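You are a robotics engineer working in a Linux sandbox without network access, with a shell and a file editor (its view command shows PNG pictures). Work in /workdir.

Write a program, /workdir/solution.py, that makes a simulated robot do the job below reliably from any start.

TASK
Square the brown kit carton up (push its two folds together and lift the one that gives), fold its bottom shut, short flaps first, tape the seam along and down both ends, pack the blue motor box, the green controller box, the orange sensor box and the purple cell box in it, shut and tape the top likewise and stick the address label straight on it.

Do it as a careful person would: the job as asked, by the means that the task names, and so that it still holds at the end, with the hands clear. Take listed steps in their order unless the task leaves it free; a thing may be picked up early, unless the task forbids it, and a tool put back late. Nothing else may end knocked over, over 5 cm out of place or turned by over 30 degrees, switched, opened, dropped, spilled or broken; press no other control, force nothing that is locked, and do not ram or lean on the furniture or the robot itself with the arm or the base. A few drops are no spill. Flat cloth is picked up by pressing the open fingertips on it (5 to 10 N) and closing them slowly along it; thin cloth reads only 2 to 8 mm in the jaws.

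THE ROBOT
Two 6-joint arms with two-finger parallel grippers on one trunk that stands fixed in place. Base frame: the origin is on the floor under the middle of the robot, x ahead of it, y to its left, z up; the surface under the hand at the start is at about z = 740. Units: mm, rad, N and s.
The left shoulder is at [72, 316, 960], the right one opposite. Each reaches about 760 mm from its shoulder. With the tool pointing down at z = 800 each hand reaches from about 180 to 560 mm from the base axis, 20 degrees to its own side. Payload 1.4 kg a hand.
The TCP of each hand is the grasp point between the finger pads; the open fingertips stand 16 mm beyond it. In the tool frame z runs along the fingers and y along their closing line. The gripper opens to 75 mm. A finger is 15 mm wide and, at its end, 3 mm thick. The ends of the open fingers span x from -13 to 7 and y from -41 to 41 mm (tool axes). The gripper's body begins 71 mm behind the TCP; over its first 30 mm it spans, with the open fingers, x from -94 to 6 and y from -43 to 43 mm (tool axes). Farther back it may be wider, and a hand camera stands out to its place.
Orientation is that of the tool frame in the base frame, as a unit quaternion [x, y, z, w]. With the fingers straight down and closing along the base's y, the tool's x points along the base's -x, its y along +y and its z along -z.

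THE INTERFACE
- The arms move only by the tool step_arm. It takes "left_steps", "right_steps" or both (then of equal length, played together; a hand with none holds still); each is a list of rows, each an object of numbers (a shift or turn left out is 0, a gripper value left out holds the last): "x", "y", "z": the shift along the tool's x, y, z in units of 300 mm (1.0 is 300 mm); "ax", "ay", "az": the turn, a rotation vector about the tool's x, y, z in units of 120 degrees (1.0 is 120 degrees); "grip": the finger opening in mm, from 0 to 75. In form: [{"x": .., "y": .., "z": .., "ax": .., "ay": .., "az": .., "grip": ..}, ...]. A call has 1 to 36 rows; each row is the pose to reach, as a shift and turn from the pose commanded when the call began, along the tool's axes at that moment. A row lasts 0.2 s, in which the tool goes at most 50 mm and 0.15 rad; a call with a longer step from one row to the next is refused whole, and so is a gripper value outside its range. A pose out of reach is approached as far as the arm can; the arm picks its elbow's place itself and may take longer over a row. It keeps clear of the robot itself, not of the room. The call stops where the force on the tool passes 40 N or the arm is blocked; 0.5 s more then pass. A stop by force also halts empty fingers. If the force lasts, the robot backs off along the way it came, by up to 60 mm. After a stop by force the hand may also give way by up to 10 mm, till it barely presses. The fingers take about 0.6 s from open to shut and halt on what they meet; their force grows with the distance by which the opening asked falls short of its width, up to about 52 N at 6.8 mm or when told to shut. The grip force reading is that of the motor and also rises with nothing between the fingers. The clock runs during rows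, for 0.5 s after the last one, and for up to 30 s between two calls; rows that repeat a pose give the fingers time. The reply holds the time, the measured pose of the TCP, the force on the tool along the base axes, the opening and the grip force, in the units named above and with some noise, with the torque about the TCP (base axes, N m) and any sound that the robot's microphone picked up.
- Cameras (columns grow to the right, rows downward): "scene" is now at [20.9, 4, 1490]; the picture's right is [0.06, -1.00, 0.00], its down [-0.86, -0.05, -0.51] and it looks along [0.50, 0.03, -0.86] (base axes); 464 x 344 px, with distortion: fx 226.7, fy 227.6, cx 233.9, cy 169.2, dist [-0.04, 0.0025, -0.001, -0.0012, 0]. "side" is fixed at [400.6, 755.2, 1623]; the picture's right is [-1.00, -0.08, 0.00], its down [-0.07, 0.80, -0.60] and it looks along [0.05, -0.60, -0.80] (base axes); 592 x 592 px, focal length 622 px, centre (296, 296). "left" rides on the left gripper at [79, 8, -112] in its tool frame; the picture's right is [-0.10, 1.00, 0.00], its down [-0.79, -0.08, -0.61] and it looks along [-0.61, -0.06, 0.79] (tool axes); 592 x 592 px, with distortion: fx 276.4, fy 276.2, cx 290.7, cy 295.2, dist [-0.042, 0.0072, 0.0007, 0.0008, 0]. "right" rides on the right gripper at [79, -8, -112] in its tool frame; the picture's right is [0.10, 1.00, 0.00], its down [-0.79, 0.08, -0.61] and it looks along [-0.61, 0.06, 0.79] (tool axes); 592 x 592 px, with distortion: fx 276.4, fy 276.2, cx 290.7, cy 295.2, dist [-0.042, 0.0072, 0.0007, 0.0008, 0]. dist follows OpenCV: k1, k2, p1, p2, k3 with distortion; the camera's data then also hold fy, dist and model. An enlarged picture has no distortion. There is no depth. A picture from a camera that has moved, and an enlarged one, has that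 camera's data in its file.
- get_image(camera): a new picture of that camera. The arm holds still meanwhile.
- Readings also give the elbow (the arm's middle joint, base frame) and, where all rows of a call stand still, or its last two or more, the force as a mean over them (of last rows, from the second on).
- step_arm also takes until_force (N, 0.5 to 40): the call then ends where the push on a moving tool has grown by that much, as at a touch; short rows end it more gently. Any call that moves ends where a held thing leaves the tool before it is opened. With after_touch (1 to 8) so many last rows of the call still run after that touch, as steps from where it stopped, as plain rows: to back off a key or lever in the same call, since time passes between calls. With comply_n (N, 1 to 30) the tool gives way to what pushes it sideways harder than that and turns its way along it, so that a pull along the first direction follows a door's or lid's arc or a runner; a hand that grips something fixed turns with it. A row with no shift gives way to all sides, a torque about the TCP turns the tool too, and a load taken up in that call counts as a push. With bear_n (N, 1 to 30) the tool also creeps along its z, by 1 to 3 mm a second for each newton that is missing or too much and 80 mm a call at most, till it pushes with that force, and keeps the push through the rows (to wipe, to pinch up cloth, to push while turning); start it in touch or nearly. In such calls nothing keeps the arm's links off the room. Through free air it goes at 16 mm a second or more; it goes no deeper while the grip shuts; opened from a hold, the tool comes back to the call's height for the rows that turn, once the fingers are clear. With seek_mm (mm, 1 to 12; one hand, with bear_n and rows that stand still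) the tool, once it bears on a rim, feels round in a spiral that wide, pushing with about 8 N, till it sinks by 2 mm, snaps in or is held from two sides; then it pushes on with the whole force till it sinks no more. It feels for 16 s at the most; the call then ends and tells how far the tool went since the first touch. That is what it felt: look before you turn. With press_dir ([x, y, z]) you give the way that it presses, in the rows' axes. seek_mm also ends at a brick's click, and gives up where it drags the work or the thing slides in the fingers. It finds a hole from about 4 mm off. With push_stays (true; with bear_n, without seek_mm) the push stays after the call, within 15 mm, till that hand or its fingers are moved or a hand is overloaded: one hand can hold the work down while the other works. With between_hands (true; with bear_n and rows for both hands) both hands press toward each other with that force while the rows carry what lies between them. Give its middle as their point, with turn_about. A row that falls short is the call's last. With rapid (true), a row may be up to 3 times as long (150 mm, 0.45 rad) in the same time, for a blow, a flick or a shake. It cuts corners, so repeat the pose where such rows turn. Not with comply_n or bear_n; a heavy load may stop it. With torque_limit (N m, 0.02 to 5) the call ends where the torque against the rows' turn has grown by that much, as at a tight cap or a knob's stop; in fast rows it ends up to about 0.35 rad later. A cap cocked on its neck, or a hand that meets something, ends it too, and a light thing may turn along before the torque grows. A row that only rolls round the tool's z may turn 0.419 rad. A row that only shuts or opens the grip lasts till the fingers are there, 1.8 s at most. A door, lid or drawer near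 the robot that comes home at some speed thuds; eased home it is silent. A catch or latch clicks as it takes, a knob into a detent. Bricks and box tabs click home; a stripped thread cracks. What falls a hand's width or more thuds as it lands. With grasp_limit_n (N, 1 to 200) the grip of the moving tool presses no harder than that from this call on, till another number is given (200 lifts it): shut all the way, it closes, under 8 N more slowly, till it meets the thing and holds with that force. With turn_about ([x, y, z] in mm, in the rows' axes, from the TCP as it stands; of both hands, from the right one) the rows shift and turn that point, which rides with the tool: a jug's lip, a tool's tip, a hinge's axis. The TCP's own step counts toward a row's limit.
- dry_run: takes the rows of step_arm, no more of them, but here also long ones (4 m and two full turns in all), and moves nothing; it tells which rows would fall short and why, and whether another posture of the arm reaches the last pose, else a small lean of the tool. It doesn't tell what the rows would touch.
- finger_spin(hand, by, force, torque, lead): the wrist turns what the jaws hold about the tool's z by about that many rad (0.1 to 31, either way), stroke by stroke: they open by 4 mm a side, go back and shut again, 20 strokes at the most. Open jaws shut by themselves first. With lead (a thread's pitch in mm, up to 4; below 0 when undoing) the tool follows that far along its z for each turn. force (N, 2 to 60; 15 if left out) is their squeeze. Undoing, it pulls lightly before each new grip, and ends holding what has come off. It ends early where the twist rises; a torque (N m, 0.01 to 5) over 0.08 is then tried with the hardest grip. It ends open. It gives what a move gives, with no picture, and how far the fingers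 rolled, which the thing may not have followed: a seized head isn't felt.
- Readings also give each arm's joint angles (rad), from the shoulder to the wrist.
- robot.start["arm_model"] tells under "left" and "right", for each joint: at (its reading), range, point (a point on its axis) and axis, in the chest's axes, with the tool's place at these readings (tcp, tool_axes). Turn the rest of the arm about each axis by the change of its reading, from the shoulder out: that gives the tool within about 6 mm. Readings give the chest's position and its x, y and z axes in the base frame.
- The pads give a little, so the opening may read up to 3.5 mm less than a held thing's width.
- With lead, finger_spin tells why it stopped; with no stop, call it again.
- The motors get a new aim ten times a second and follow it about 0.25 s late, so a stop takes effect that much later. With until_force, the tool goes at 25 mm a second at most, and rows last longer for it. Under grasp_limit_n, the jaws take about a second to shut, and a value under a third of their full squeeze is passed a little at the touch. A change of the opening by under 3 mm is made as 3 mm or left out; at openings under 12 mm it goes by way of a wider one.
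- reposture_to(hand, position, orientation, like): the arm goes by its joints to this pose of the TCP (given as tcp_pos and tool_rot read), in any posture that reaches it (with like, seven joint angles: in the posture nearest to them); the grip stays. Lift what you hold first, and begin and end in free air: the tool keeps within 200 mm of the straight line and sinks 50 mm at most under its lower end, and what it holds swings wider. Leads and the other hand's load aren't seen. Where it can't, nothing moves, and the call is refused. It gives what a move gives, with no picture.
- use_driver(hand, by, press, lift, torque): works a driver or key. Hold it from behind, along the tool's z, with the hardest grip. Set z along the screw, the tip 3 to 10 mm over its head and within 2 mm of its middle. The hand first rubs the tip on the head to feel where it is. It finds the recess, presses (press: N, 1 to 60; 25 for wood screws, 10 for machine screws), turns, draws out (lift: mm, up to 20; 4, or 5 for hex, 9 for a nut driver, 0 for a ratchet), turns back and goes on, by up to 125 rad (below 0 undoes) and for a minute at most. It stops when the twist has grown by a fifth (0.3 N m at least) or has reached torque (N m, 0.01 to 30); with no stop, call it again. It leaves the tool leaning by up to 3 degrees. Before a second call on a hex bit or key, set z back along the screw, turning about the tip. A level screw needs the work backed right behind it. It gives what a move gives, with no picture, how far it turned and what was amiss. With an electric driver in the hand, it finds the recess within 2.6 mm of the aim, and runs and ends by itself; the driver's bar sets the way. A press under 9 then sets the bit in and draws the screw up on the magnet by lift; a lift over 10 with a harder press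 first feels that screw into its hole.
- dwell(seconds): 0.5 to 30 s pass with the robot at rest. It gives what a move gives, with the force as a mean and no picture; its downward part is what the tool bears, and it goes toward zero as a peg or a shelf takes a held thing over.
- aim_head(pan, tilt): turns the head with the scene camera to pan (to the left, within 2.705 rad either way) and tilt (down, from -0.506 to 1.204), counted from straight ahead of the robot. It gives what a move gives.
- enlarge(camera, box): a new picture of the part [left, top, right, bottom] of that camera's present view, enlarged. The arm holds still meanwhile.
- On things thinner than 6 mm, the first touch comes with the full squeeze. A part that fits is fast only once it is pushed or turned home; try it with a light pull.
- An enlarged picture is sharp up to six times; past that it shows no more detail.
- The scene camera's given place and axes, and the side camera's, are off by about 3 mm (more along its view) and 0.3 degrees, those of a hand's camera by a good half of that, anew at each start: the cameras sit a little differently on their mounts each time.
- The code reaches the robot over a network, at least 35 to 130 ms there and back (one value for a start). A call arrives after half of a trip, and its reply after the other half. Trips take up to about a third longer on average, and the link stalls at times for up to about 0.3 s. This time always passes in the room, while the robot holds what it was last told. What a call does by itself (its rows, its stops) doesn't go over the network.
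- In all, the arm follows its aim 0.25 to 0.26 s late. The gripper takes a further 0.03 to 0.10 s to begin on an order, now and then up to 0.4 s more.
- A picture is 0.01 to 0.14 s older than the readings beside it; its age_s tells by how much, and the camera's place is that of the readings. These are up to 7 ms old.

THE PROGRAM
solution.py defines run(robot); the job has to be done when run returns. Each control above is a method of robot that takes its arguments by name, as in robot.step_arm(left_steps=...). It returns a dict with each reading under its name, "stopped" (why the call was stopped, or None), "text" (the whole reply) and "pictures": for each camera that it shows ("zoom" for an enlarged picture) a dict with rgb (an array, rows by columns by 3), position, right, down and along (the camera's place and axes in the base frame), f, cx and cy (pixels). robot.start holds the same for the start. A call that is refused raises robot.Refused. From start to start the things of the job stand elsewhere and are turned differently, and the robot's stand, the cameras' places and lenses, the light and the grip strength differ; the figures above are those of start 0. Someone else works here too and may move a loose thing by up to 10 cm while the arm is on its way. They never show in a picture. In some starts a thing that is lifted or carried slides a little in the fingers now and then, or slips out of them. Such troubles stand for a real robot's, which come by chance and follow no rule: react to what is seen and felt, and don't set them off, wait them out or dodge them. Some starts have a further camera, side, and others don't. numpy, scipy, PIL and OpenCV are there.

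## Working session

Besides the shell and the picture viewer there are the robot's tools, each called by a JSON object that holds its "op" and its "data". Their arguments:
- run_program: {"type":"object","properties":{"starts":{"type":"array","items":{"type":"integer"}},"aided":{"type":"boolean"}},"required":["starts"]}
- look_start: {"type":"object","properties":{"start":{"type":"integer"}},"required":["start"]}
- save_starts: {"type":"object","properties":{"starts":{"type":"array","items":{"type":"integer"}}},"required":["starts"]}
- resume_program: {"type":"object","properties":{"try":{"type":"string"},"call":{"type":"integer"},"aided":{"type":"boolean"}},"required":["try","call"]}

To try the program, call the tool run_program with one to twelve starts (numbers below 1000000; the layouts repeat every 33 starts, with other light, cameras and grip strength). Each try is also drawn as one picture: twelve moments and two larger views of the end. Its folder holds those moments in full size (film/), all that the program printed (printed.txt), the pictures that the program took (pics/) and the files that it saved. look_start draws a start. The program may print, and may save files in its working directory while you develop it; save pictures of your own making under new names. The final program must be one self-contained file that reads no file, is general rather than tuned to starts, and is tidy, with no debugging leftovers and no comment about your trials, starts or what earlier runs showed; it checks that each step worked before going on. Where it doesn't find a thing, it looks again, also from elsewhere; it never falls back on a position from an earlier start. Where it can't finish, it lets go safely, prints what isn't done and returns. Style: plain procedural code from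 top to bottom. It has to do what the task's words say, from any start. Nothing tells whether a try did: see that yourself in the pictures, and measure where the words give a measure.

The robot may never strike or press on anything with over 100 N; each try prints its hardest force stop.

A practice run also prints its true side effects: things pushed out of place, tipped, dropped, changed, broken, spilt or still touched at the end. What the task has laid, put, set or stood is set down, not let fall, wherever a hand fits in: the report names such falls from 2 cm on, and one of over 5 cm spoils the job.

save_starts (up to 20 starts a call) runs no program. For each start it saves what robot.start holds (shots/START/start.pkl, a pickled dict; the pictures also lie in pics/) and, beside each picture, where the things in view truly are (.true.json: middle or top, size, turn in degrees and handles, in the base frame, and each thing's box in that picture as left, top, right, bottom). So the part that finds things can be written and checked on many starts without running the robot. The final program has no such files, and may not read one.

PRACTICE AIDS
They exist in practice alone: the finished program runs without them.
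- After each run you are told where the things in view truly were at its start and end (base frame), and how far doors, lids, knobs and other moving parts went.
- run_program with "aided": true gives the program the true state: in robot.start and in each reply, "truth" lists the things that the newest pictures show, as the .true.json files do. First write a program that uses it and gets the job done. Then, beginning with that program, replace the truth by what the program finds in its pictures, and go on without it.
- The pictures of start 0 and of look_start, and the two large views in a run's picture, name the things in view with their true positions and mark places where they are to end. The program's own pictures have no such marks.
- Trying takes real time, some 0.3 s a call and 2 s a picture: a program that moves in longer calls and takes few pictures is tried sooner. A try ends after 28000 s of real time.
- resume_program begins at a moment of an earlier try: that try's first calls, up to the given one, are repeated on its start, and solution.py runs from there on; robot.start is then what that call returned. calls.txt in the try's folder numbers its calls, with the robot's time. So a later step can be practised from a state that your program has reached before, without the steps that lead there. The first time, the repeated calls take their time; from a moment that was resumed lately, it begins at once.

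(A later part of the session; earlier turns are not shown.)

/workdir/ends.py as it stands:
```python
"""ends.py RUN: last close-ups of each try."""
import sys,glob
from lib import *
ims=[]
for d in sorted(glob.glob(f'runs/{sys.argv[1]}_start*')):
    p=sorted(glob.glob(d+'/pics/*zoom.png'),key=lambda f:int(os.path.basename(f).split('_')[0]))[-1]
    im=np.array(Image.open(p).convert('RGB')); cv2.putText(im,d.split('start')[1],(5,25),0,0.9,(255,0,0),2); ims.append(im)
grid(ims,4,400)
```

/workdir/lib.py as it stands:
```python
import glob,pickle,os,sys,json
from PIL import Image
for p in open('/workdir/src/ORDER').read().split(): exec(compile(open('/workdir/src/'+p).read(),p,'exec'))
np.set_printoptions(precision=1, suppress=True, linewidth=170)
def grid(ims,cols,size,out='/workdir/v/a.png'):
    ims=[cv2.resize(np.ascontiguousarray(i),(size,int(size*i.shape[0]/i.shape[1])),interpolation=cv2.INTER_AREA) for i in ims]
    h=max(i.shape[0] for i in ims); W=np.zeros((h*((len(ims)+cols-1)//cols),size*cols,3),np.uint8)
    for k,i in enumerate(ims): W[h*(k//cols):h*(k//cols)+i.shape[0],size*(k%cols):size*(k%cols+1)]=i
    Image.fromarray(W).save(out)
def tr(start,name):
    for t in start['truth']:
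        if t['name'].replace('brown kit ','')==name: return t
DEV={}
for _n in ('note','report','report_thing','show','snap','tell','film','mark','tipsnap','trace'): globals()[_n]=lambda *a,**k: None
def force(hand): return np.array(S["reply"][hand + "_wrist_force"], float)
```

{"op": "run_program", "data": {"starts": [378,379,380,381,382,383,384,385,386], "aided": false}}

```text
start 378: the program ran to its end; ended at 794 s after 471 calls; force stops 0; side effects: none; picture: runs/111_start378/film.png
truly, at the start (base frame, mm): brown kit carton middle [427.0, 20.0, 742.0], turned -64.0 degrees; blue motor box middle [473.0, 348.0, 762.0], turned -76.0 degrees; brown kit carton inside top [386.0, 1.0, 818.0], turned -64.0 degrees; green controller box middle [489.0, 250.0, 759.0], turned -83.0 degrees; orange sensor box middle [367.0, 328.0, 760.0], turned -85.0 degrees; purple cell box middle [384.0, 229.0, 759.0], turned -74.0 degrees; address label middle [502.0, -494.0, 815.0], turned -88.0 degrees; brown kit carton front bottom flap middle [347.0, -18.0, 742.0], turned to 0.0 degrees (shut 90.0, open 0.0); brown kit carton back bottom flap middle [412.0, -153.0, 751.0], turned to 0.0 degrees (shut 90.0, open 0.0); brown kit carton left bottom flap middle [335.0, 15.0, 748.0], turned to 0.0 degrees (shut 90.0, open 0.0); order board middle [425.0, 288.0, 744.0], turned -79.0 degrees; brown kit carton right bottom flap middle [430.0, -183.0, 744.0], turned to -0.0 degrees (shut 90.0, open 0.0); brown kit carton left wall middle [411.0, 52.0, 748.0], turned to 2.0 degrees (shut 90.0, open 0.0); brown kit carton back wall middle [492.0, -115.0, 751.0], turned to 178.0 degrees (shut 90.0, open 0.0); brown kit carton right wall middle [507.0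, -147.0, 744.0], turned to 2.0 degrees (shut 90.0, open 0.0); brown kit carton left top flap middle [488.0, 89.0, 748.0], turned to 0.0 degrees (shut 90.0, open 0.0)
truly, at the end (base frame, mm): brown kit carton middle [386.0, 85.0, 792.0], turned 22.0 degrees; blue motor box middle [458.0, 84.0, 761.0], turned 111.0 degrees; brown kit carton inside top [416.0, 14.0, 748.0], turned 22.0 degrees; green controller box middle [363.0, 43.0, 758.0], turned 112.0 degrees; orange sensor box middle [468.0, 18.0, 759.0], turned 112.0 degrees; purple cell box middle [400.0, -13.0, 757.0], turned 112.0 degrees; address label middle [428.0, -11.0, 845.0], turned -68.0 degrees; order board middle [425.0, 288.0, 744.0], turned -79.0 degrees; label feeder middle [528.0, -493.0, 777.0], turned -88.0 degrees; red tape gun middle [498.0, -343.0, 769.0], turned 4.0 degrees
truly, parts that move: brown kit carton front bottom flap turns from 90 (shut) to 0 (open) degrees: 0 at the start, -0.5 to 90.5 on the way, 90 at the end; brown kit carton back bottom flap turns from 90 (shut) to 0 (open) degrees: 0 at the start, 0 to 90.5 on the way, 90 at the end; brown kit carton left bottom flap turns from 90 (shut) to 0 (open) degrees: 0 at the start, 0 to 154.8 on the way, 89.7 at the end; brown kit carton right bottom flap turns from 90 (shut) to 0 (open) degrees: -0 at the start, -0 to 157.1 on the way, 89.7 at the end; brown kit carton left wall turns from 90 (shut) to 0 (open) degrees: 2 at the start, 2 to 135 on the way, 87.5 at the end; brown kit carton back wall turns from 90 (shut) to 0 (open) degrees: 178 at the start, 45 to 178 on the way, 92.5 at the end; brown kit carton right wall turns from 90 (shut) to 0 (open) degrees: 2 at the start, 2 to 135 on the way, 87.5 at the end;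 brown kit carton left top flap turns from 90 (shut) to 0 (open) degrees: 0 at the start, 0 to 155.2 on the way, 93.9 at the end
The carton is packed, taped and labelled.

start 379: the program ran to its end; ended at 767 s after 449 calls; force stops 0; side effects: none; picture: runs/111_start379/film.png
truly, at the start (base frame, mm): brown kit carton middle [478.0, 100.0, 742.0], turned -96.0 degrees; blue motor box middle [393.0, 402.0, 762.0], turned 33.0 degrees; brown kit carton inside top [434.0, 105.0, 818.0], turned -96.0 degrees; green controller box middle [482.0, 449.0, 759.0], turned 26.0 degrees; orange sensor box middle [447.0, 308.0, 760.0], turned 24.0 degrees; purple cell box middle [535.0, 356.0, 759.0], turned 35.0 degrees; address label middle [589.0, -398.0, 815.0], turned -107.0 degrees; brown kit carton back bottom flap middle [374.0, -39.0, 751.0], turned to 0.0 degrees (shut 90.0, open 0.0); brown kit carton right bottom flap middle [374.0, -75.0, 744.0], turned to -0.0 degrees (shut 90.0, open 0.0); brown kit carton front bottom flap middle [390.0, 110.0, 742.0], turned to 0.0 degrees (shut 90.0, open 0.0); brown kit carton back wall middle [462.0, -49.0, 751.0], turned to 178.0 degrees (shut 90.0, open 0.0); brown kit carton left bottom flap middle [398.0, 144.0, 748.0], turned to 0.0 degrees (shut 90.0, open 0.0); brown kit carton left wall middle [482.0, 135.0, 748.0], turned to 2.0 degrees (shut 90.0, open 0.0); brown kit carton back top flap middle [550.0, -59.0, 751.0], turned to 0.0 degrees (shut 90.0, open 0.0); brown kit carton front top flap middle [567.0, 90.0, 742.0], turned to 0.0 degrees (shut 90.0, open 0.0); brown kit carton left top flap middle [567.0, 126.0, 748.0], turned to 0.0 degrees (shut 90.0, open 0.0)
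truly, at the end (base frame, mm): brown kit carton middle [415.0, 99.0, 792.0], turned 28.0 degrees; blue motor box middle [475.0, 98.0, 761.0], turned -58.0 degrees; brown kit carton inside top [452.0, 32.0, 748.0], turned 28.0 degrees; green controller box middle [396.0, 51.0, 758.0], turned -62.0 degrees; orange sensor box middle [497.0, 36.0, 759.0], turned -61.0 degrees; purple cell box middle [437.0, -1.0, 758.0], turned -62.0 degrees; address label middle [460.0, 5.0, 845.0], turned -63.0 degrees; order board middle [466.0, 377.0, 744.0], turned 30.0 degrees
truly, parts that move: brown kit carton back bottom flap turns from 90 (shut) to 0 (open) degrees: 0 at the start, 0 to 90.5 on the way, 90 at the end; brown kit carton right bottom flap turns from 90 (shut) to 0 (open) degrees: -0 at the start, -0 to 158.1 on the way, 89.7 at the end; brown kit carton front bottom flap turns from 90 (shut) to 0 (open) degrees: 0 at the start, -0.6 to 90.5 on the way, 90 at the end; brown kit carton back wall turns from 90 (shut) to 0 (open) degrees: 178 at the start, 45 to 178 on the way, 92.6 at the end; brown kit carton left bottom flap turns from 90 (shut) to 0 (open) degrees: 0 at the start, 0 to 156.1 on the way, 89.7 at the end; brown kit carton left wall turns from 90 (shut) to 0 (open) degrees: 2 at the start, 2 to 135 on the way, 87.4 at the end; brown kit carton back top flap turns from 90 (shut) to 0 (open) degrees: 0 at the start, -0.9 to 90.4 on the way, 90.3 at the end; brown kit carton front top flap turns from 90 (shut) to 0 (open) degrees: 0 at the start, -0.7 to 90.4 on the way, 90.2 at the end
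The carton is packed, taped and labelled.

start 380: the program ran to its end; ended at 745 s after 430 calls; force stops 0; side effects: none; picture: runs/111_start380/film.png
truly, at the start (base frame, mm): brown kit carton middle [366.0, 82.0, 742.0], turned -86.0 degrees; blue motor box middle [480.0, 340.0, 762.0], turned -139.0 degrees; brown kit carton inside top [321.0, 79.0, 818.0], turned -86.0 degrees; green controller box middle [400.0, 281.0, 759.0], turned -146.0 degrees; orange sensor box middle [413.0, 425.0, 760.0], turned -148.0 degrees; purple cell box middle [334.0, 365.0, 759.0], turned -137.0 degrees; address label middle [443.0, -389.0, 815.0], turned -102.0 degrees; label feeder middle [468.0, -395.0, 777.0], turned -102.0 degrees; order board middle [405.0, 355.0, 744.0], turned -142.0 degrees; red tape gun middle [419.0, -237.0, 769.0], turned -2.0 degrees; brown kit carton left bottom flap middle [279.0, 112.0, 748.0], turned to 0.0 degrees (shut 90.0, open 0.0); brown kit carton left wall middle [363.0, 118.0, 748.0], turned to 2.0 degrees (shut 90.0, open 0.0); brown kit carton front bottom flap middle [277.0, 76.0, 742.0], turned to 0.0 degrees (shut 90.0, open 0.0); brown kit carton left top flap middle [448.0, 123.0, 748.0], turned to 0.0 degrees (shut 90.0, open 0.0); brown kit carton right bottom flap middle [294.0, -108.0, 744.0], turned to -0.0 degrees (shut 90.0, open 0.0); brown kit carton right wall middle [379.0, -102.0, 744.0], turned to 2.0 degrees (shut 90.0, open 0.0)
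truly, at the end (base frame, mm): brown kit carton middle [396.0, 94.0, 792.0], turned 28.0 degrees; blue motor box middle [460.0, 91.0, 761.0], turned 119.0 degrees; brown kit carton inside top [432.0, 27.0, 748.0], turned 28.0 degrees; green controller box middle [378.0, 51.0, 758.0], turned 117.0 degrees; orange sensor box middle [483.0, 33.0, 759.0], turned 118.0 degrees; purple cell box middle [419.0, -6.0, 758.0], turned 118.0 degrees; address label middle [445.0, 7.0, 845.0], turned -64.0 degrees; order board middle [405.0, 355.0, 744.0], turned -142.0 degrees; label feeder middle [468.0, -395.0, 777.0], turned -102.0 degrees; red tape gun middle [416.0, -237.0, 769.0], turned 0.0 degrees
truly, parts that move: brown kit carton left bottom flap turns from 90 (shut) to 0 (open) degrees: 0 at the start, 0 to 160.2 on the way, 89.7 at the end; brown kit carton left wall turns from 90 (shut) to 0 (open) degrees: 2 at the start, 2 to 135 on the way, 87.5 at the end; brown kit carton front bottom flap turns from 90 (shut) to 0 (open) degrees: 0 at the start, -0.4 to 90.6 on the way, 90 at the end; brown kit carton left top flap turns from 90 (shut) to 0 (open) degrees: 0 at the start, 0 to 160.5 on the way, 97.2 at the end; brown kit carton right bottom flap turns from 90 (shut) to 0 (open) degrees: -0 at the start, -0 to 158.9 on the way, 89.7 at the end; brown kit carton right wall turns from 90 (shut) to 0 (open) degrees: 2 at the start, 2 to 92.9 on the way, 87.5 at the end; brown kit carton right top flap turns from 90 (shut) to 0 (open) degrees: -0 at the start, -0 to 146.1 on the way, 90 at the end; brown kit carton front top flap turns from 90 (shut) to 0 (open) degrees: 0 at the start, 0 to 90.5 on the way, 90.3 at the end
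The carton is packed, taped and labelled.

start 381: the program ran to its end; ended at 795 s after 470 calls; force stops 0; side effects: none; picture: runs/111_start381/film.png
truly, at the start (base frame, mm): brown kit carton middle [487.0, -46.0, 742.0], turned -69.0 degrees; blue motor box middle [427.0, 300.0, 762.0], turned 34.0 degrees; brown kit carton inside top [445.0, -62.0, 818.0], turned -69.0 degrees; green controller box middle [515.0, 349.0, 759.0], turned 27.0 degrees; orange sensor box middle [483.0, 208.0, 760.0], turned 25.0 degrees; purple cell box middle [570.0, 257.0, 759.0], turned 36.0 degrees; address label middle [522.0, -543.0, 815.0], turned -102.0 degrees; brown kit carton left bottom flap middle [395.0, -43.0, 748.0], turned to 0.0 degrees (shut 90.0, open 0.0); brown kit carton front bottom flap middle [403.0, -78.0, 742.0], turned to 0.0 degrees (shut 90.0, open 0.0); brown kit carton back bottom flap middle [456.0, -218.0, 751.0], turned to 0.0 degrees (shut 90.0, open 0.0); brown kit carton left wall middle [474.0, -13.0, 748.0], turned to 2.0 degrees (shut 90.0, open 0.0); brown kit carton back wall middle [539.0, -187.0, 751.0], turned to 178.0 degrees (shut 90.0, open 0.0); brown kit carton left top flap middle [554.0, 16.0, 748.0], turned to 0.0 degrees (shut 90.0, open 0.0); brown kit carton front top flap middle [570.0, -15.0, 742.0], turned to 0.0 degrees (shut 90.0, open 0.0); brown kit carton back top flap middle [623.0, -155.0, 751.0], turned to 0.0 degrees (shut 90.0, open 0.0); red tape gun middle [510.0, -393.0, 769.0], turned -1.0 degrees
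truly, at the end (base frame, mm): brown kit carton middle [423.0, 76.0, 792.0], turned 26.0 degrees; blue motor box middle [490.0, 72.0, 761.0], turned -63.0 degrees; brown kit carton inside top [457.0, 7.0, 748.0], turned 26.0 degrees; green controller box middle [410.0, 33.0, 758.0], turned -64.0 degrees; orange sensor box middle [511.0, 16.0, 759.0], turned 117.0 degrees; purple cell box middle [449.0, -21.0, 757.0], turned -65.0 degrees; address label middle [469.0, -19.0, 845.0], turned -65.0 degrees; label feeder middle [548.0, -548.0, 777.0], turned -101.0 degrees; red tape gun middle [516.0, -397.0, 769.0], turned 0.0 degrees
truly, parts that move: brown kit carton left bottom flap turns from 90 (shut) to 0 (open) degrees: 0 at the start, 0 to 160 on the way, 89.7 at the end; brown kit carton front bottom flap turns from 90 (shut) to 0 (open) degrees: 0 at the start, 0 to 90.5 on the way, 90 at the end; brown kit carton back bottom flap turns from 90 (shut) to 0 (open) degrees: 0 at the start, 0 to 90.5 on the way, 90 at the end; brown kit carton left wall turns from 90 (shut) to 0 (open) degrees: 2 at the start, 2 to 135 on the way, 87.4 at the end; brown kit carton back wall turns from 90 (shut) to 0 (open) degrees: 178 at the start, 45 to 178 on the way, 92.6 at the end; brown kit carton left top flap turns from 90 (shut) to 0 (open) degrees: 0 at the start, 0 to 155 on the way, 93.7 at the end; brown kit carton front top flap turns from 90 (shut) to 0 (open) degrees: 0 at the start, 0 to 90.4 on the way, 90.3 at the end; brown kit carton back top flap turns from 90 (shut) to 0 (open) degrees: 0 at the start, -0.6 to 90.4 on the way, 90.3 at the end
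The carton is packed, taped and labelled.

start 382: the program ran to its end; ended at 719 s after 434 calls; force stops 0; side effects: none; picture: runs/111_start382/film.png
truly, at the start (base frame, mm): brown kit carton middle [529.0, 34.0, 742.0], turned -90.0 degrees; blue motor box middle [447.0, 220.0, 762.0], turned 120.0 degrees; brown kit carton inside top [485.0, 34.0, 818.0], turned -90.0 degrees; green controller box middle [404.0, 311.0, 759.0], turned 113.0 degrees; orange sensor box middle [543.0, 269.0, 760.0], turned 111.0 degrees; purple cell box middle [500.0, 359.0, 759.0], turned 122.0 degrees; address label middle [598.0, -442.0, 815.0], turned -109.0 degrees; brown kit carton back bottom flap middle [440.0, -116.0, 751.0], turned to 0.0 degrees (shut 90.0, open 0.0); brown kit carton right bottom flap middle [444.0, -151.0, 744.0], turned to -0.0 degrees (shut 90.0, open 0.0); brown kit carton front bottom flap middle [440.0, 34.0, 742.0], turned to 0.0 degrees (shut 90.0, open 0.0); brown kit carton left bottom flap middle [444.0, 69.0, 748.0], turned to 0.0 degrees (shut 90.0, open 0.0); brown kit carton back wall middle [529.0, -116.0, 751.0], turned to 178.0 degrees (shut 90.0, open 0.0); brown kit carton left wall middle [529.0, 69.0, 748.0], turned to 2.0 degrees (shut 90.0, open 0.0); red tape gun middle [516.0, -289.0, 769.0], turned -3.0 degrees; brown kit carton back top flap middle [618.0, -116.0, 751.0], turned to 0.0 degrees (shut 90.0, open 0.0); order board middle [476.0, 291.0, 744.0], turned 117.0 degrees
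truly, at the end (base frame, mm): brown kit carton middle [379.0, 85.0, 792.0], turned 28.0 degrees; blue motor box middle [443.0, 87.0, 761.0], turned -59.0 degrees; brown kit carton inside top [414.0, 18.0, 748.0], turned 28.0 degrees; green controller box middle [361.0, 40.0, 758.0], turned -62.0 degrees; orange sensor box middle [469.0, 25.0, 759.0], turned -63.0 degrees; purple cell box middle [402.0, -13.0, 757.0], turned -61.0 degrees; address label middle [424.0, -7.0, 845.0], turned -63.0 degrees; order board middle [476.0, 291.0, 744.0], turned 117.0 degrees
truly, parts that move: brown kit carton back bottom flap turns from 90 (shut) to 0 (open) degrees: 0 at the start, 0 to 90.5 on the way, 90 at the end; brown kit carton right bottom flap turns from 90 (shut) to 0 (open) degrees: -0 at the start, -0 to 161.4 on the way, 89.7 at the end; brown kit carton front bottom flap turns from 90 (shut) to 0 (open) degrees: 0 at the start, 0 to 90.6 on the way, 90 at the end; brown kit carton left bottom flap turns from 90 (shut) to 0 (open) degrees: 0 at the start, 0 to 159.8 on the way, 89.7 at the end; brown kit carton back wall turns from 90 (shut) to 0 (open) degrees: 178 at the start, 45 to 178 on the way, 92.6 at the end; brown kit carton left wall turns from 90 (shut) to 0 (open) degrees: 2 at the start, 2 to 135 on the way, 87.4 at the end; brown kit carton back top flap turns from 90 (shut) to 0 (open) degrees: 0 at the start, -0.2 to 90.4 on the way, 90.3 at the end; brown kit carton left top flap turns from 90 (shut) to 0 (open) degrees: 0 at the start, 0 to 155.8 on the way, 94.3 at the end
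The carton is packed, taped and labelled.

start 383: the program ran to its end; ended at 755 s after 445 calls; force stops 0; side effects: none; picture: runs/111_start383/film.png
truly, at the start (base frame, mm): brown kit carton middle [313.0, -15.0, 742.0], turned -66.0 degrees; blue motor box middle [287.0, 326.0, 762.0], turned 9.0 degrees; brown kit carton inside top [272.0, -33.0, 818.0], turned -66.0 degrees; green controller box middle [387.0, 333.0, 759.0], turned 2.0 degrees; orange sensor box middle [298.0, 218.0, 760.0], turned 0.0 degrees; purple cell box middle [398.0, 226.0, 759.0], turned 11.0 degrees; address label middle [466.0, -490.0, 815.0], turned -93.0 degrees; brown kit carton left bottom flap middle [221.0, -18.0, 748.0], turned to 0.0 degrees (shut 90.0, open 0.0); brown kit carton front bottom flap middle [232.0, -51.0, 742.0], turned to 0.0 degrees (shut 90.0, open 0.0); brown kit carton left wall middle [298.0, 17.0, 748.0], turned to 2.0 degrees (shut 90.0, open 0.0); brown kit carton back bottom flap middle [293.0, -188.0, 751.0], turned to 0.0 degrees (shut 90.0, open 0.0); brown kit carton left top flap middle [376.0, 52.0, 748.0], turned to 0.0 degrees (shut 90.0, open 0.0); brown kit carton back wall middle [374.0, -151.0, 751.0], turned to 178.0 degrees (shut 90.0, open 0.0); brown kit carton front top flap middle [394.0, 22.0, 742.0], turned to 0.0 degrees (shut 90.0, open 0.0); order board middle [343.0, 273.0, 744.0], turned 6.0 degrees; brown kit carton back top flap middle [455.0, -115.0, 751.0], turned to 0.0 degrees (shut 90.0, open 0.0)
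truly, at the end (base frame, mm): brown kit carton middle [398.0, 87.0, 792.0], turned 25.0 degrees; blue motor box middle [469.0, 83.0, 761.0], turned -63.0 degrees; green controller box middle [386.0, 45.0, 758.0], turned -66.0 degrees; orange sensor box middle [486.0, 23.0, 759.0], turned 115.0 degrees; purple cell box middle [425.0, -10.0, 757.0], turned -64.0 degrees; address label middle [450.0, -7.0, 845.0], turned -67.0 degrees; red tape gun middle [360.0, -347.0, 769.0], turned 1.0 degrees; order board middle [343.0, 273.0, 744.0], turned 6.0 degrees; label feeder middle [492.0, -492.0, 777.0], turned -93.0 degrees
truly, parts that move: brown kit carton left bottom flap turns from 90 (shut) to 0 (open) degrees: 0 at the start, 0 to 158.5 on the way, 89.7 at the end; brown kit carton front bottom flap turns from 90 (shut) to 0 (open) degrees: 0 at the start, -2.4 to 90.6 on the way, 90 at the end; brown kit carton left wall turns from 90 (shut) to 0 (open) degrees: 2 at the start, 2 to 135 on the way, 87.4 at the end; brown kit carton back bottom flap turns from 90 (shut) to 0 (open) degrees: 0 at the start, -2.9 to 90.4 on the way, 90 at the end; brown kit carton left top flap turns from 90 (shut) to 0 (open) degrees: 0 at the start, 0 to 157.4 on the way, 95.3 at the end; brown kit carton back wall turns from 90 (shut) to 0 (open) degrees: 178 at the start, 45 to 178 on the way, 92.6 at the end; brown kit carton front top flap turns from 90 (shut) to 0 (open) degrees: 0 at the start, 0 to 90.4 on the way, 89.9 at the end; brown kit carton back top flap turns from 90 (shut) to 0 (open) degrees: 0 at the start, -0.5 to 90.4 on the way, 90.3 at the end
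The carton is packed, taped and labelled.

start 384: the program ran to its end; ended at 770 s after 449 calls; force stops 0; side effects: none; picture: runs/111_start384/film.png
truly, at the start (base frame, mm): brown kit carton middle [391.0, 0.0, 742.0], turned -95.0 degrees; blue motor box middle [391.0, 288.0, 762.0], turned -171.0 degrees; brown kit carton inside top [347.0, 4.0, 818.0], turned -95.0 degrees; green controller box middle [292.0, 280.0, 759.0], turned -178.0 degrees; orange sensor box middle [380.0, 395.0, 760.0], turned -180.0 degrees; purple cell box middle [280.0, 387.0, 759.0], turned -169.0 degrees; brown kit carton back bottom flap middle [289.0, -141.0, 751.0], turned to 0.0 degrees (shut 90.0, open 0.0); brown kit carton front bottom flap middle [303.0, 8.0, 742.0], turned to 0.0 degrees (shut 90.0, open 0.0); brown kit carton left bottom flap middle [310.0, 43.0, 748.0], turned to 0.0 degrees (shut 90.0, open 0.0); brown kit carton back wall middle [377.0, -149.0, 751.0], turned to 178.0 degrees (shut 90.0, open 0.0); order board middle [336.0, 340.0, 744.0], turned -174.0 degrees; brown kit carton left wall middle [394.0, 35.0, 748.0], turned to 2.0 degrees (shut 90.0, open 0.0); brown kit carton back top flap middle [466.0, -157.0, 751.0], turned to 0.0 degrees (shut 90.0, open 0.0); brown kit carton front top flap middle [480.0, -8.0, 742.0], turned to 0.0 degrees (shut 90.0, open 0.0); brown kit carton left top flap middle [479.0, 27.0, 748.0], turned to 0.0 degrees (shut 90.0, open 0.0); red tape gun middle [437.0, -341.0, 769.0], turned -1.0 degrees
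truly, at the end (base frame, mm): brown kit carton middle [367.0, 84.0, 792.0], turned 29.0 degrees; blue motor box middle [434.0, 88.0, 761.0], turned 118.0 degrees; brown kit carton inside top [403.0, 17.0, 748.0], turned 29.0 degrees; green controller box middle [354.0, 41.0, 758.0], turned 120.0 degrees; orange sensor box middle [456.0, 25.0, 759.0], turned -61.0 degrees; purple cell box middle [395.0, -12.0, 757.0], turned 117.0 degrees; address label middle [419.0, -4.0, 845.0], turned -63.0 degrees; order board middle [336.0, 340.0, 744.0], turned -174.0 degrees; label feeder middle [454.0, -494.0, 777.0], turned -88.0 degrees; red tape gun middle [437.0, -340.0, 769.0], turned -2.0 degrees
truly, parts that move: brown kit carton back bottom flap turns from 90 (shut) to 0 (open) degrees: 0 at the start, -1.5 to 90.4 on the way, 90 at the end; brown kit carton front bottom flap turns from 90 (shut) to 0 (open) degrees: 0 at the start, -1.2 to 90.5 on the way, 90 at the end; brown kit carton left bottom flap turns from 90 (shut) to 0 (open) degrees: 0 at the start, 0 to 155 on the way, 89.7 at the end; brown kit carton back wall turns from 90 (shut) to 0 (open) degrees: 178 at the start, 45 to 178 on the way, 92.6 at the end; brown kit carton left wall turns from 90 (shut) to 0 (open) degrees: 2 at the start, 2 to 135 on the way, 87.4 at the end; brown kit carton back top flap turns from 90 (shut) to 0 (open) degrees: 0 at the start, -1.4 to 90.4 on the way, 90.3 at the end; brown kit carton front top flap turns from 90 (shut) to 0 (open) degrees: 0 at the start, -1.4 to 90.4 on the way, 89.6 at the end; brown kit carton left top flap turns from 90 (shut) to 0 (open) degrees: 0 at the start, 0 to 155.9 on the way, 94.3 at the end
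The carton is packed, taped and labelled.

start 385: the program ran to its end; ended at 723 s after 442 calls; force stops 0; side effects: none; picture: runs/111_start385/film.png
truly, at the start (base frame, mm): brown kit carton middle [489.0, 158.0, 742.0], turned -87.0 degrees; blue motor box middle [462.0, 490.0, 762.0], turned -17.0 degrees; brown kit carton inside top [444.0, 156.0, 818.0], turned -87.0 degrees; green controller box middle [555.0, 453.0, 759.0], turned -24.0 degrees; orange sensor box middle [425.0, 389.0, 760.0], turned -26.0 degrees; purple cell box middle [519.0, 353.0, 759.0], turned -15.0 degrees; address label middle [581.0, -411.0, 815.0], turned -81.0 degrees; brown kit carton back bottom flap middle [409.0, 3.0, 751.0], turned to 0.0 degrees (shut 90.0, open 0.0); brown kit carton left bottom flap middle [402.0, 188.0, 748.0], turned to 0.0 degrees (shut 90.0, open 0.0); brown kit carton back wall middle [498.0, 9.0, 751.0], turned to 178.0 degrees (shut 90.0, open 0.0); order board middle [489.0, 419.0, 744.0], turned -20.0 degrees; brown kit carton front bottom flap middle [400.0, 153.0, 742.0], turned to 0.0 degrees (shut 90.0, open 0.0); brown kit carton left wall middle [487.0, 193.0, 748.0], turned to 2.0 degrees (shut 90.0, open 0.0); red tape gun middle [528.0, -198.0, 769.0], turned 10.0 degrees; brown kit carton back top flap middle [587.0, 14.0, 751.0], turned to 0.0 degrees (shut 90.0, open 0.0); brown kit carton left top flap middle [572.0, 198.0, 748.0], turned to 0.0 degrees (shut 90.0, open 0.0)
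truly, at the end (base frame, mm): brown kit carton middle [378.0, 88.0, 792.0], turned 27.0 degrees; blue motor box middle [450.0, 85.0, 761.0], turned 115.0 degrees; brown kit carton inside top [414.0, 20.0, 748.0], turned 27.0 degrees; green controller box middle [365.0, 49.0, 758.0], turned 117.0 degrees; orange sensor box middle [463.0, 24.0, 759.0], turned 117.0 degrees; purple cell box middle [404.0, -11.0, 757.0], turned -63.0 degrees; address label middle [426.0, -5.0, 845.0], turned -64.0 degrees; order board middle [489.0, 419.0, 744.0], turned -20.0 degrees
truly, parts that move: brown kit carton back bottom flap turns from 90 (shut) to 0 (open) degrees: 0 at the start, -1.4 to 90.4 on the way, 90 at the end; brown kit carton left bottom flap turns from 90 (shut) to 0 (open) degrees: 0 at the start, 0 to 159.4 on the way, 89.7 at the end; brown kit carton back wall turns from 90 (shut) to 0 (open) degrees: 178 at the start, 45 to 178 on the way, 92.6 at the end; brown kit carton front bottom flap turns from 90 (shut) to 0 (open) degrees: 0 at the start, -1.4 to 90.6 on the way, 90 at the end; brown kit carton left wall turns from 90 (shut) to 0 (open) degrees: 2 at the start, 2 to 135 on the way, 87.4 at the end; brown kit carton back top flap turns from 90 (shut) to 0 (open) degrees: 0 at the start, -1.4 to 90.4 on the way, 90.3 at the end; brown kit carton left top flap turns from 90 (shut) to 0 (open) degrees: 0 at the start, 0 to 160.9 on the way, 97.4 at the end; brown kit carton front top flap turns from 90 (shut) to 0 (open) degrees: 0 at the start, 0 to 90.5 on the way, 90.1 at the end
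The carton is packed, taped and labelled.

start 386: the program ran to its end; ended at 730 s after 440 calls; force stops 0; side effects: none; picture: runs/111_start386/film.png
truly, at the start (base frame, mm): brown kit carton middle [397.0, -29.0, 742.0], turned -89.0 degrees; blue motor box middle [378.0, 352.0, 762.0], turned -16.0 degrees; brown kit carton inside top [352.0, -30.0, 818.0], turned -89.0 degrees; green controller box middle [471.0, 316.0, 759.0], turned -23.0 degrees; orange sensor box middle [342.0, 250.0, 760.0], turned -25.0 degrees; purple cell box middle [436.0, 215.0, 759.0], turned -14.0 degrees; address label middle [515.0, -541.0, 815.0], turned -90.0 degrees; brown kit carton back bottom flap middle [312.0, -181.0, 751.0], turned to 0.0 degrees (shut 90.0, open 0.0); brown kit carton front bottom flap middle [308.0, -31.0, 742.0], turned to 0.0 degrees (shut 90.0, open 0.0); brown kit carton back wall middle [401.0, -179.0, 751.0], turned to 178.0 degrees (shut 90.0, open 0.0); brown kit carton left bottom flap middle [311.0, 4.0, 748.0], turned to 0.0 degrees (shut 90.0, open 0.0); brown kit carton left wall middle [396.0, 6.0, 748.0], turned to 2.0 degrees (shut 90.0, open 0.0); order board middle [406.0, 281.0, 744.0], turned -19.0 degrees; brown kit carton back top flap middle [489.0, -177.0, 751.0], turned to 0.0 degrees (shut 90.0, open 0.0); brown kit carton front top flap middle [486.0, -27.0, 742.0], turned to 0.0 degrees (shut 90.0, open 0.0); brown kit carton left top flap middle [481.0, 8.0, 748.0], turned to 0.0 degrees (shut 90.0, open 0.0)
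truly, at the end (base frame, mm): brown kit carton middle [367.0, 51.0, 792.0], turned 29.0 degrees; blue motor box middle [431.0, 50.0, 761.0], turned 119.0 degrees; brown kit carton inside top [405.0, -16.0, 748.0], turned 29.0 degrees; green controller box middle [353.0, 6.0, 758.0], turned 120.0 degrees; orange sensor box middle [457.0, -8.0, 759.0], turned 119.0 degrees; purple cell box middle [398.0, -44.0, 757.0], turned -62.0 degrees; address label middle [418.0, -38.0, 845.0], turned -62.0 degrees; red tape gun middle [412.0, -390.0, 769.0], turned -5.0 degrees; order board middle [406.0, 281.0, 744.0], turned -19.0 degrees; label feeder middle [541.0, -541.0, 777.0], turned -90.0 degrees
truly, parts that move: brown kit carton back bottom flap turns from 90 (shut) to 0 (open) degrees: 0 at the start, 0 to 90.4 on the way, 90 at the end; brown kit carton front bottom flap turns from 90 (shut) to 0 (open) degrees: 0 at the start, -0.5 to 90.5 on the way, 90 at the end; brown kit carton back wall turns from 90 (shut) to 0 (open) degrees: 178 at the start, 45 to 178 on the way, 92.5 at the end; brown kit carton left bottom flap turns from 90 (shut) to 0 (open) degrees: 0 at the start, 0 to 156.1 on the way, 89.7 at the end; brown kit carton left wall turns from 90 (shut) to 0 (open) degrees: 2 at the start, 2 to 135 on the way, 87.5 at the end; brown kit carton back top flap turns from 90 (shut) to 0 (open) degrees: 0 at the start, -1.2 to 90.4 on the way, 90.3 at the end; brown kit carton front top flap turns from 90 (shut) to 0 (open) degrees: 0 at the start, 0 to 90.4 on the way, 90 at the end; brown kit carton left top flap turns from 90 (shut) to 0 (open) degrees: 0 at the start, 0 to 156.5 on the way, 94.7 at the end
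The carton is packed, taped and labelled.
```

```bash
cd /workdir && (timeout 550 python3 t4.py 111 2>&1 | tail -3 | cut -c1-160); cp v/a.png v/seams111.png; python3 ends.py 111 && cp v/a.png v/ends111.png; cmp solution.py runs/111_start386/solution.py && echo "solution.py is the tried file"
```

```text
18
solution.py is the tried file
```

View /workdir/v/seams111.png

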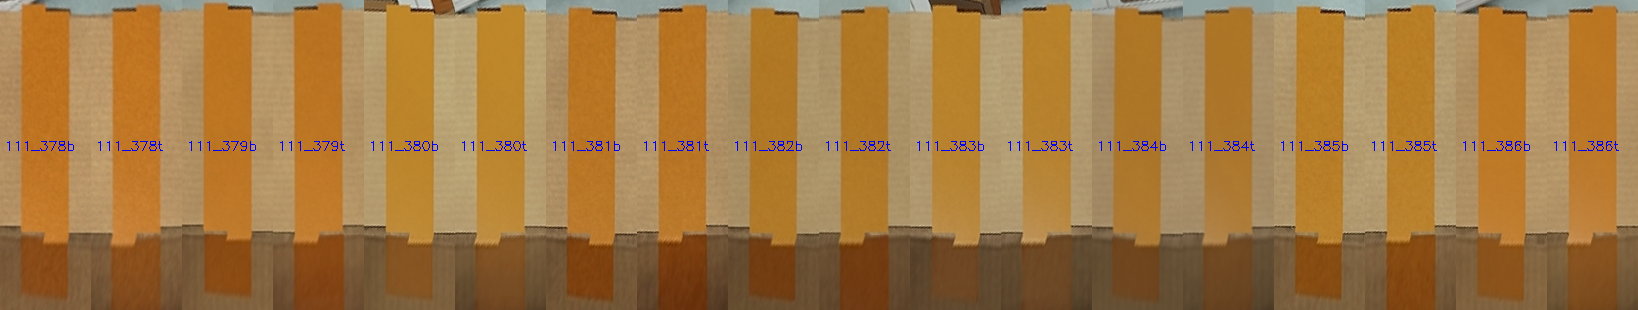

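View /workdir/v/ends111.png

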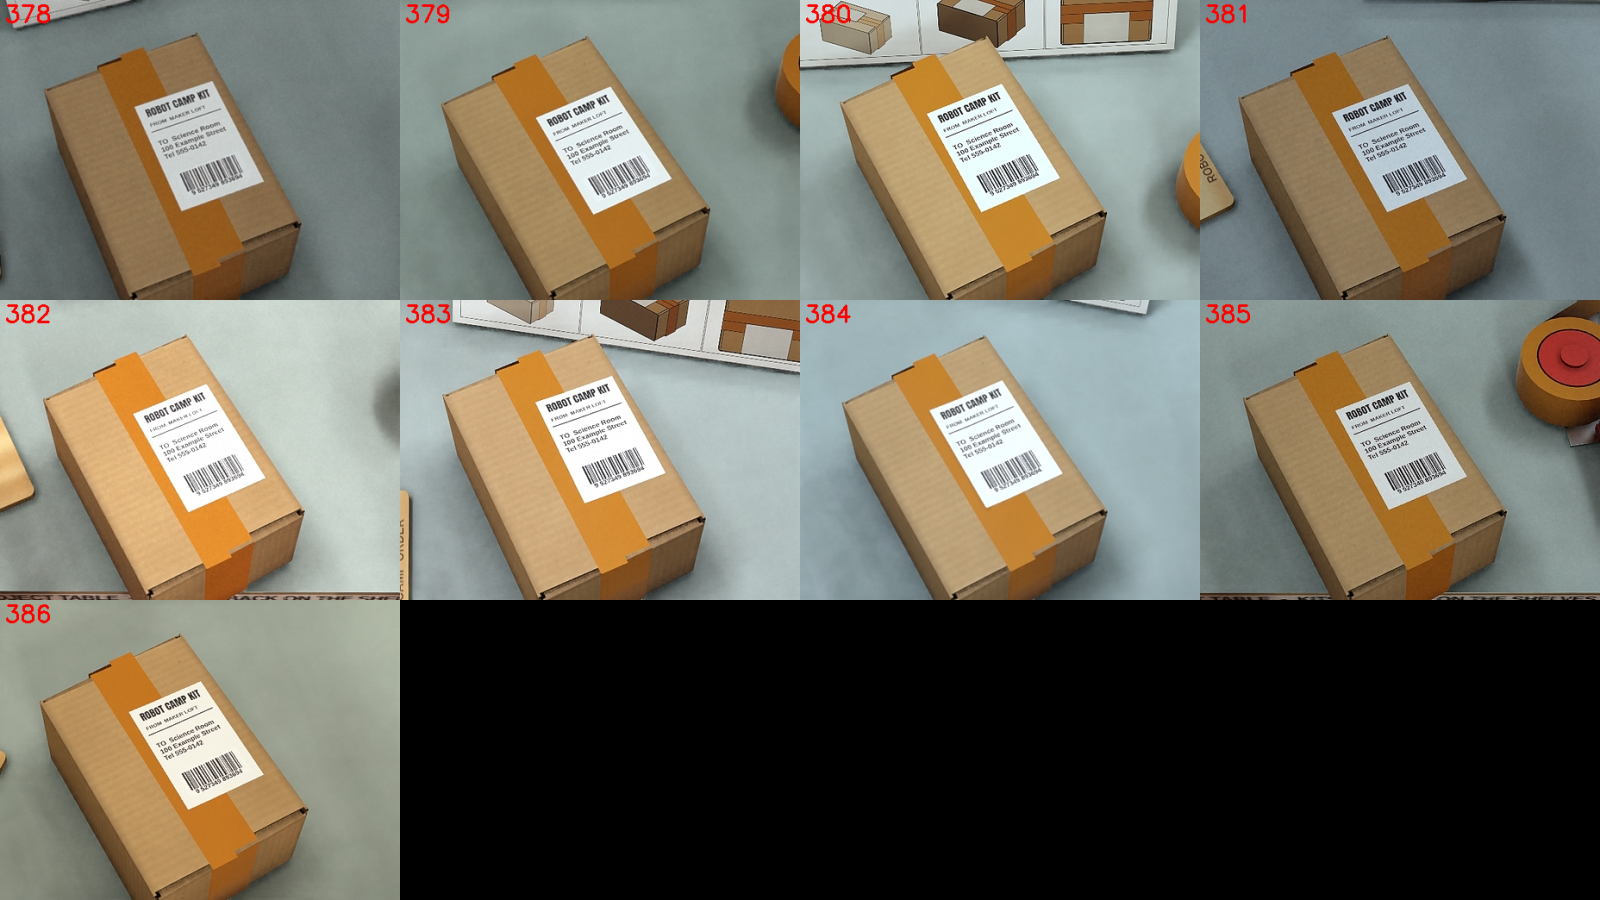

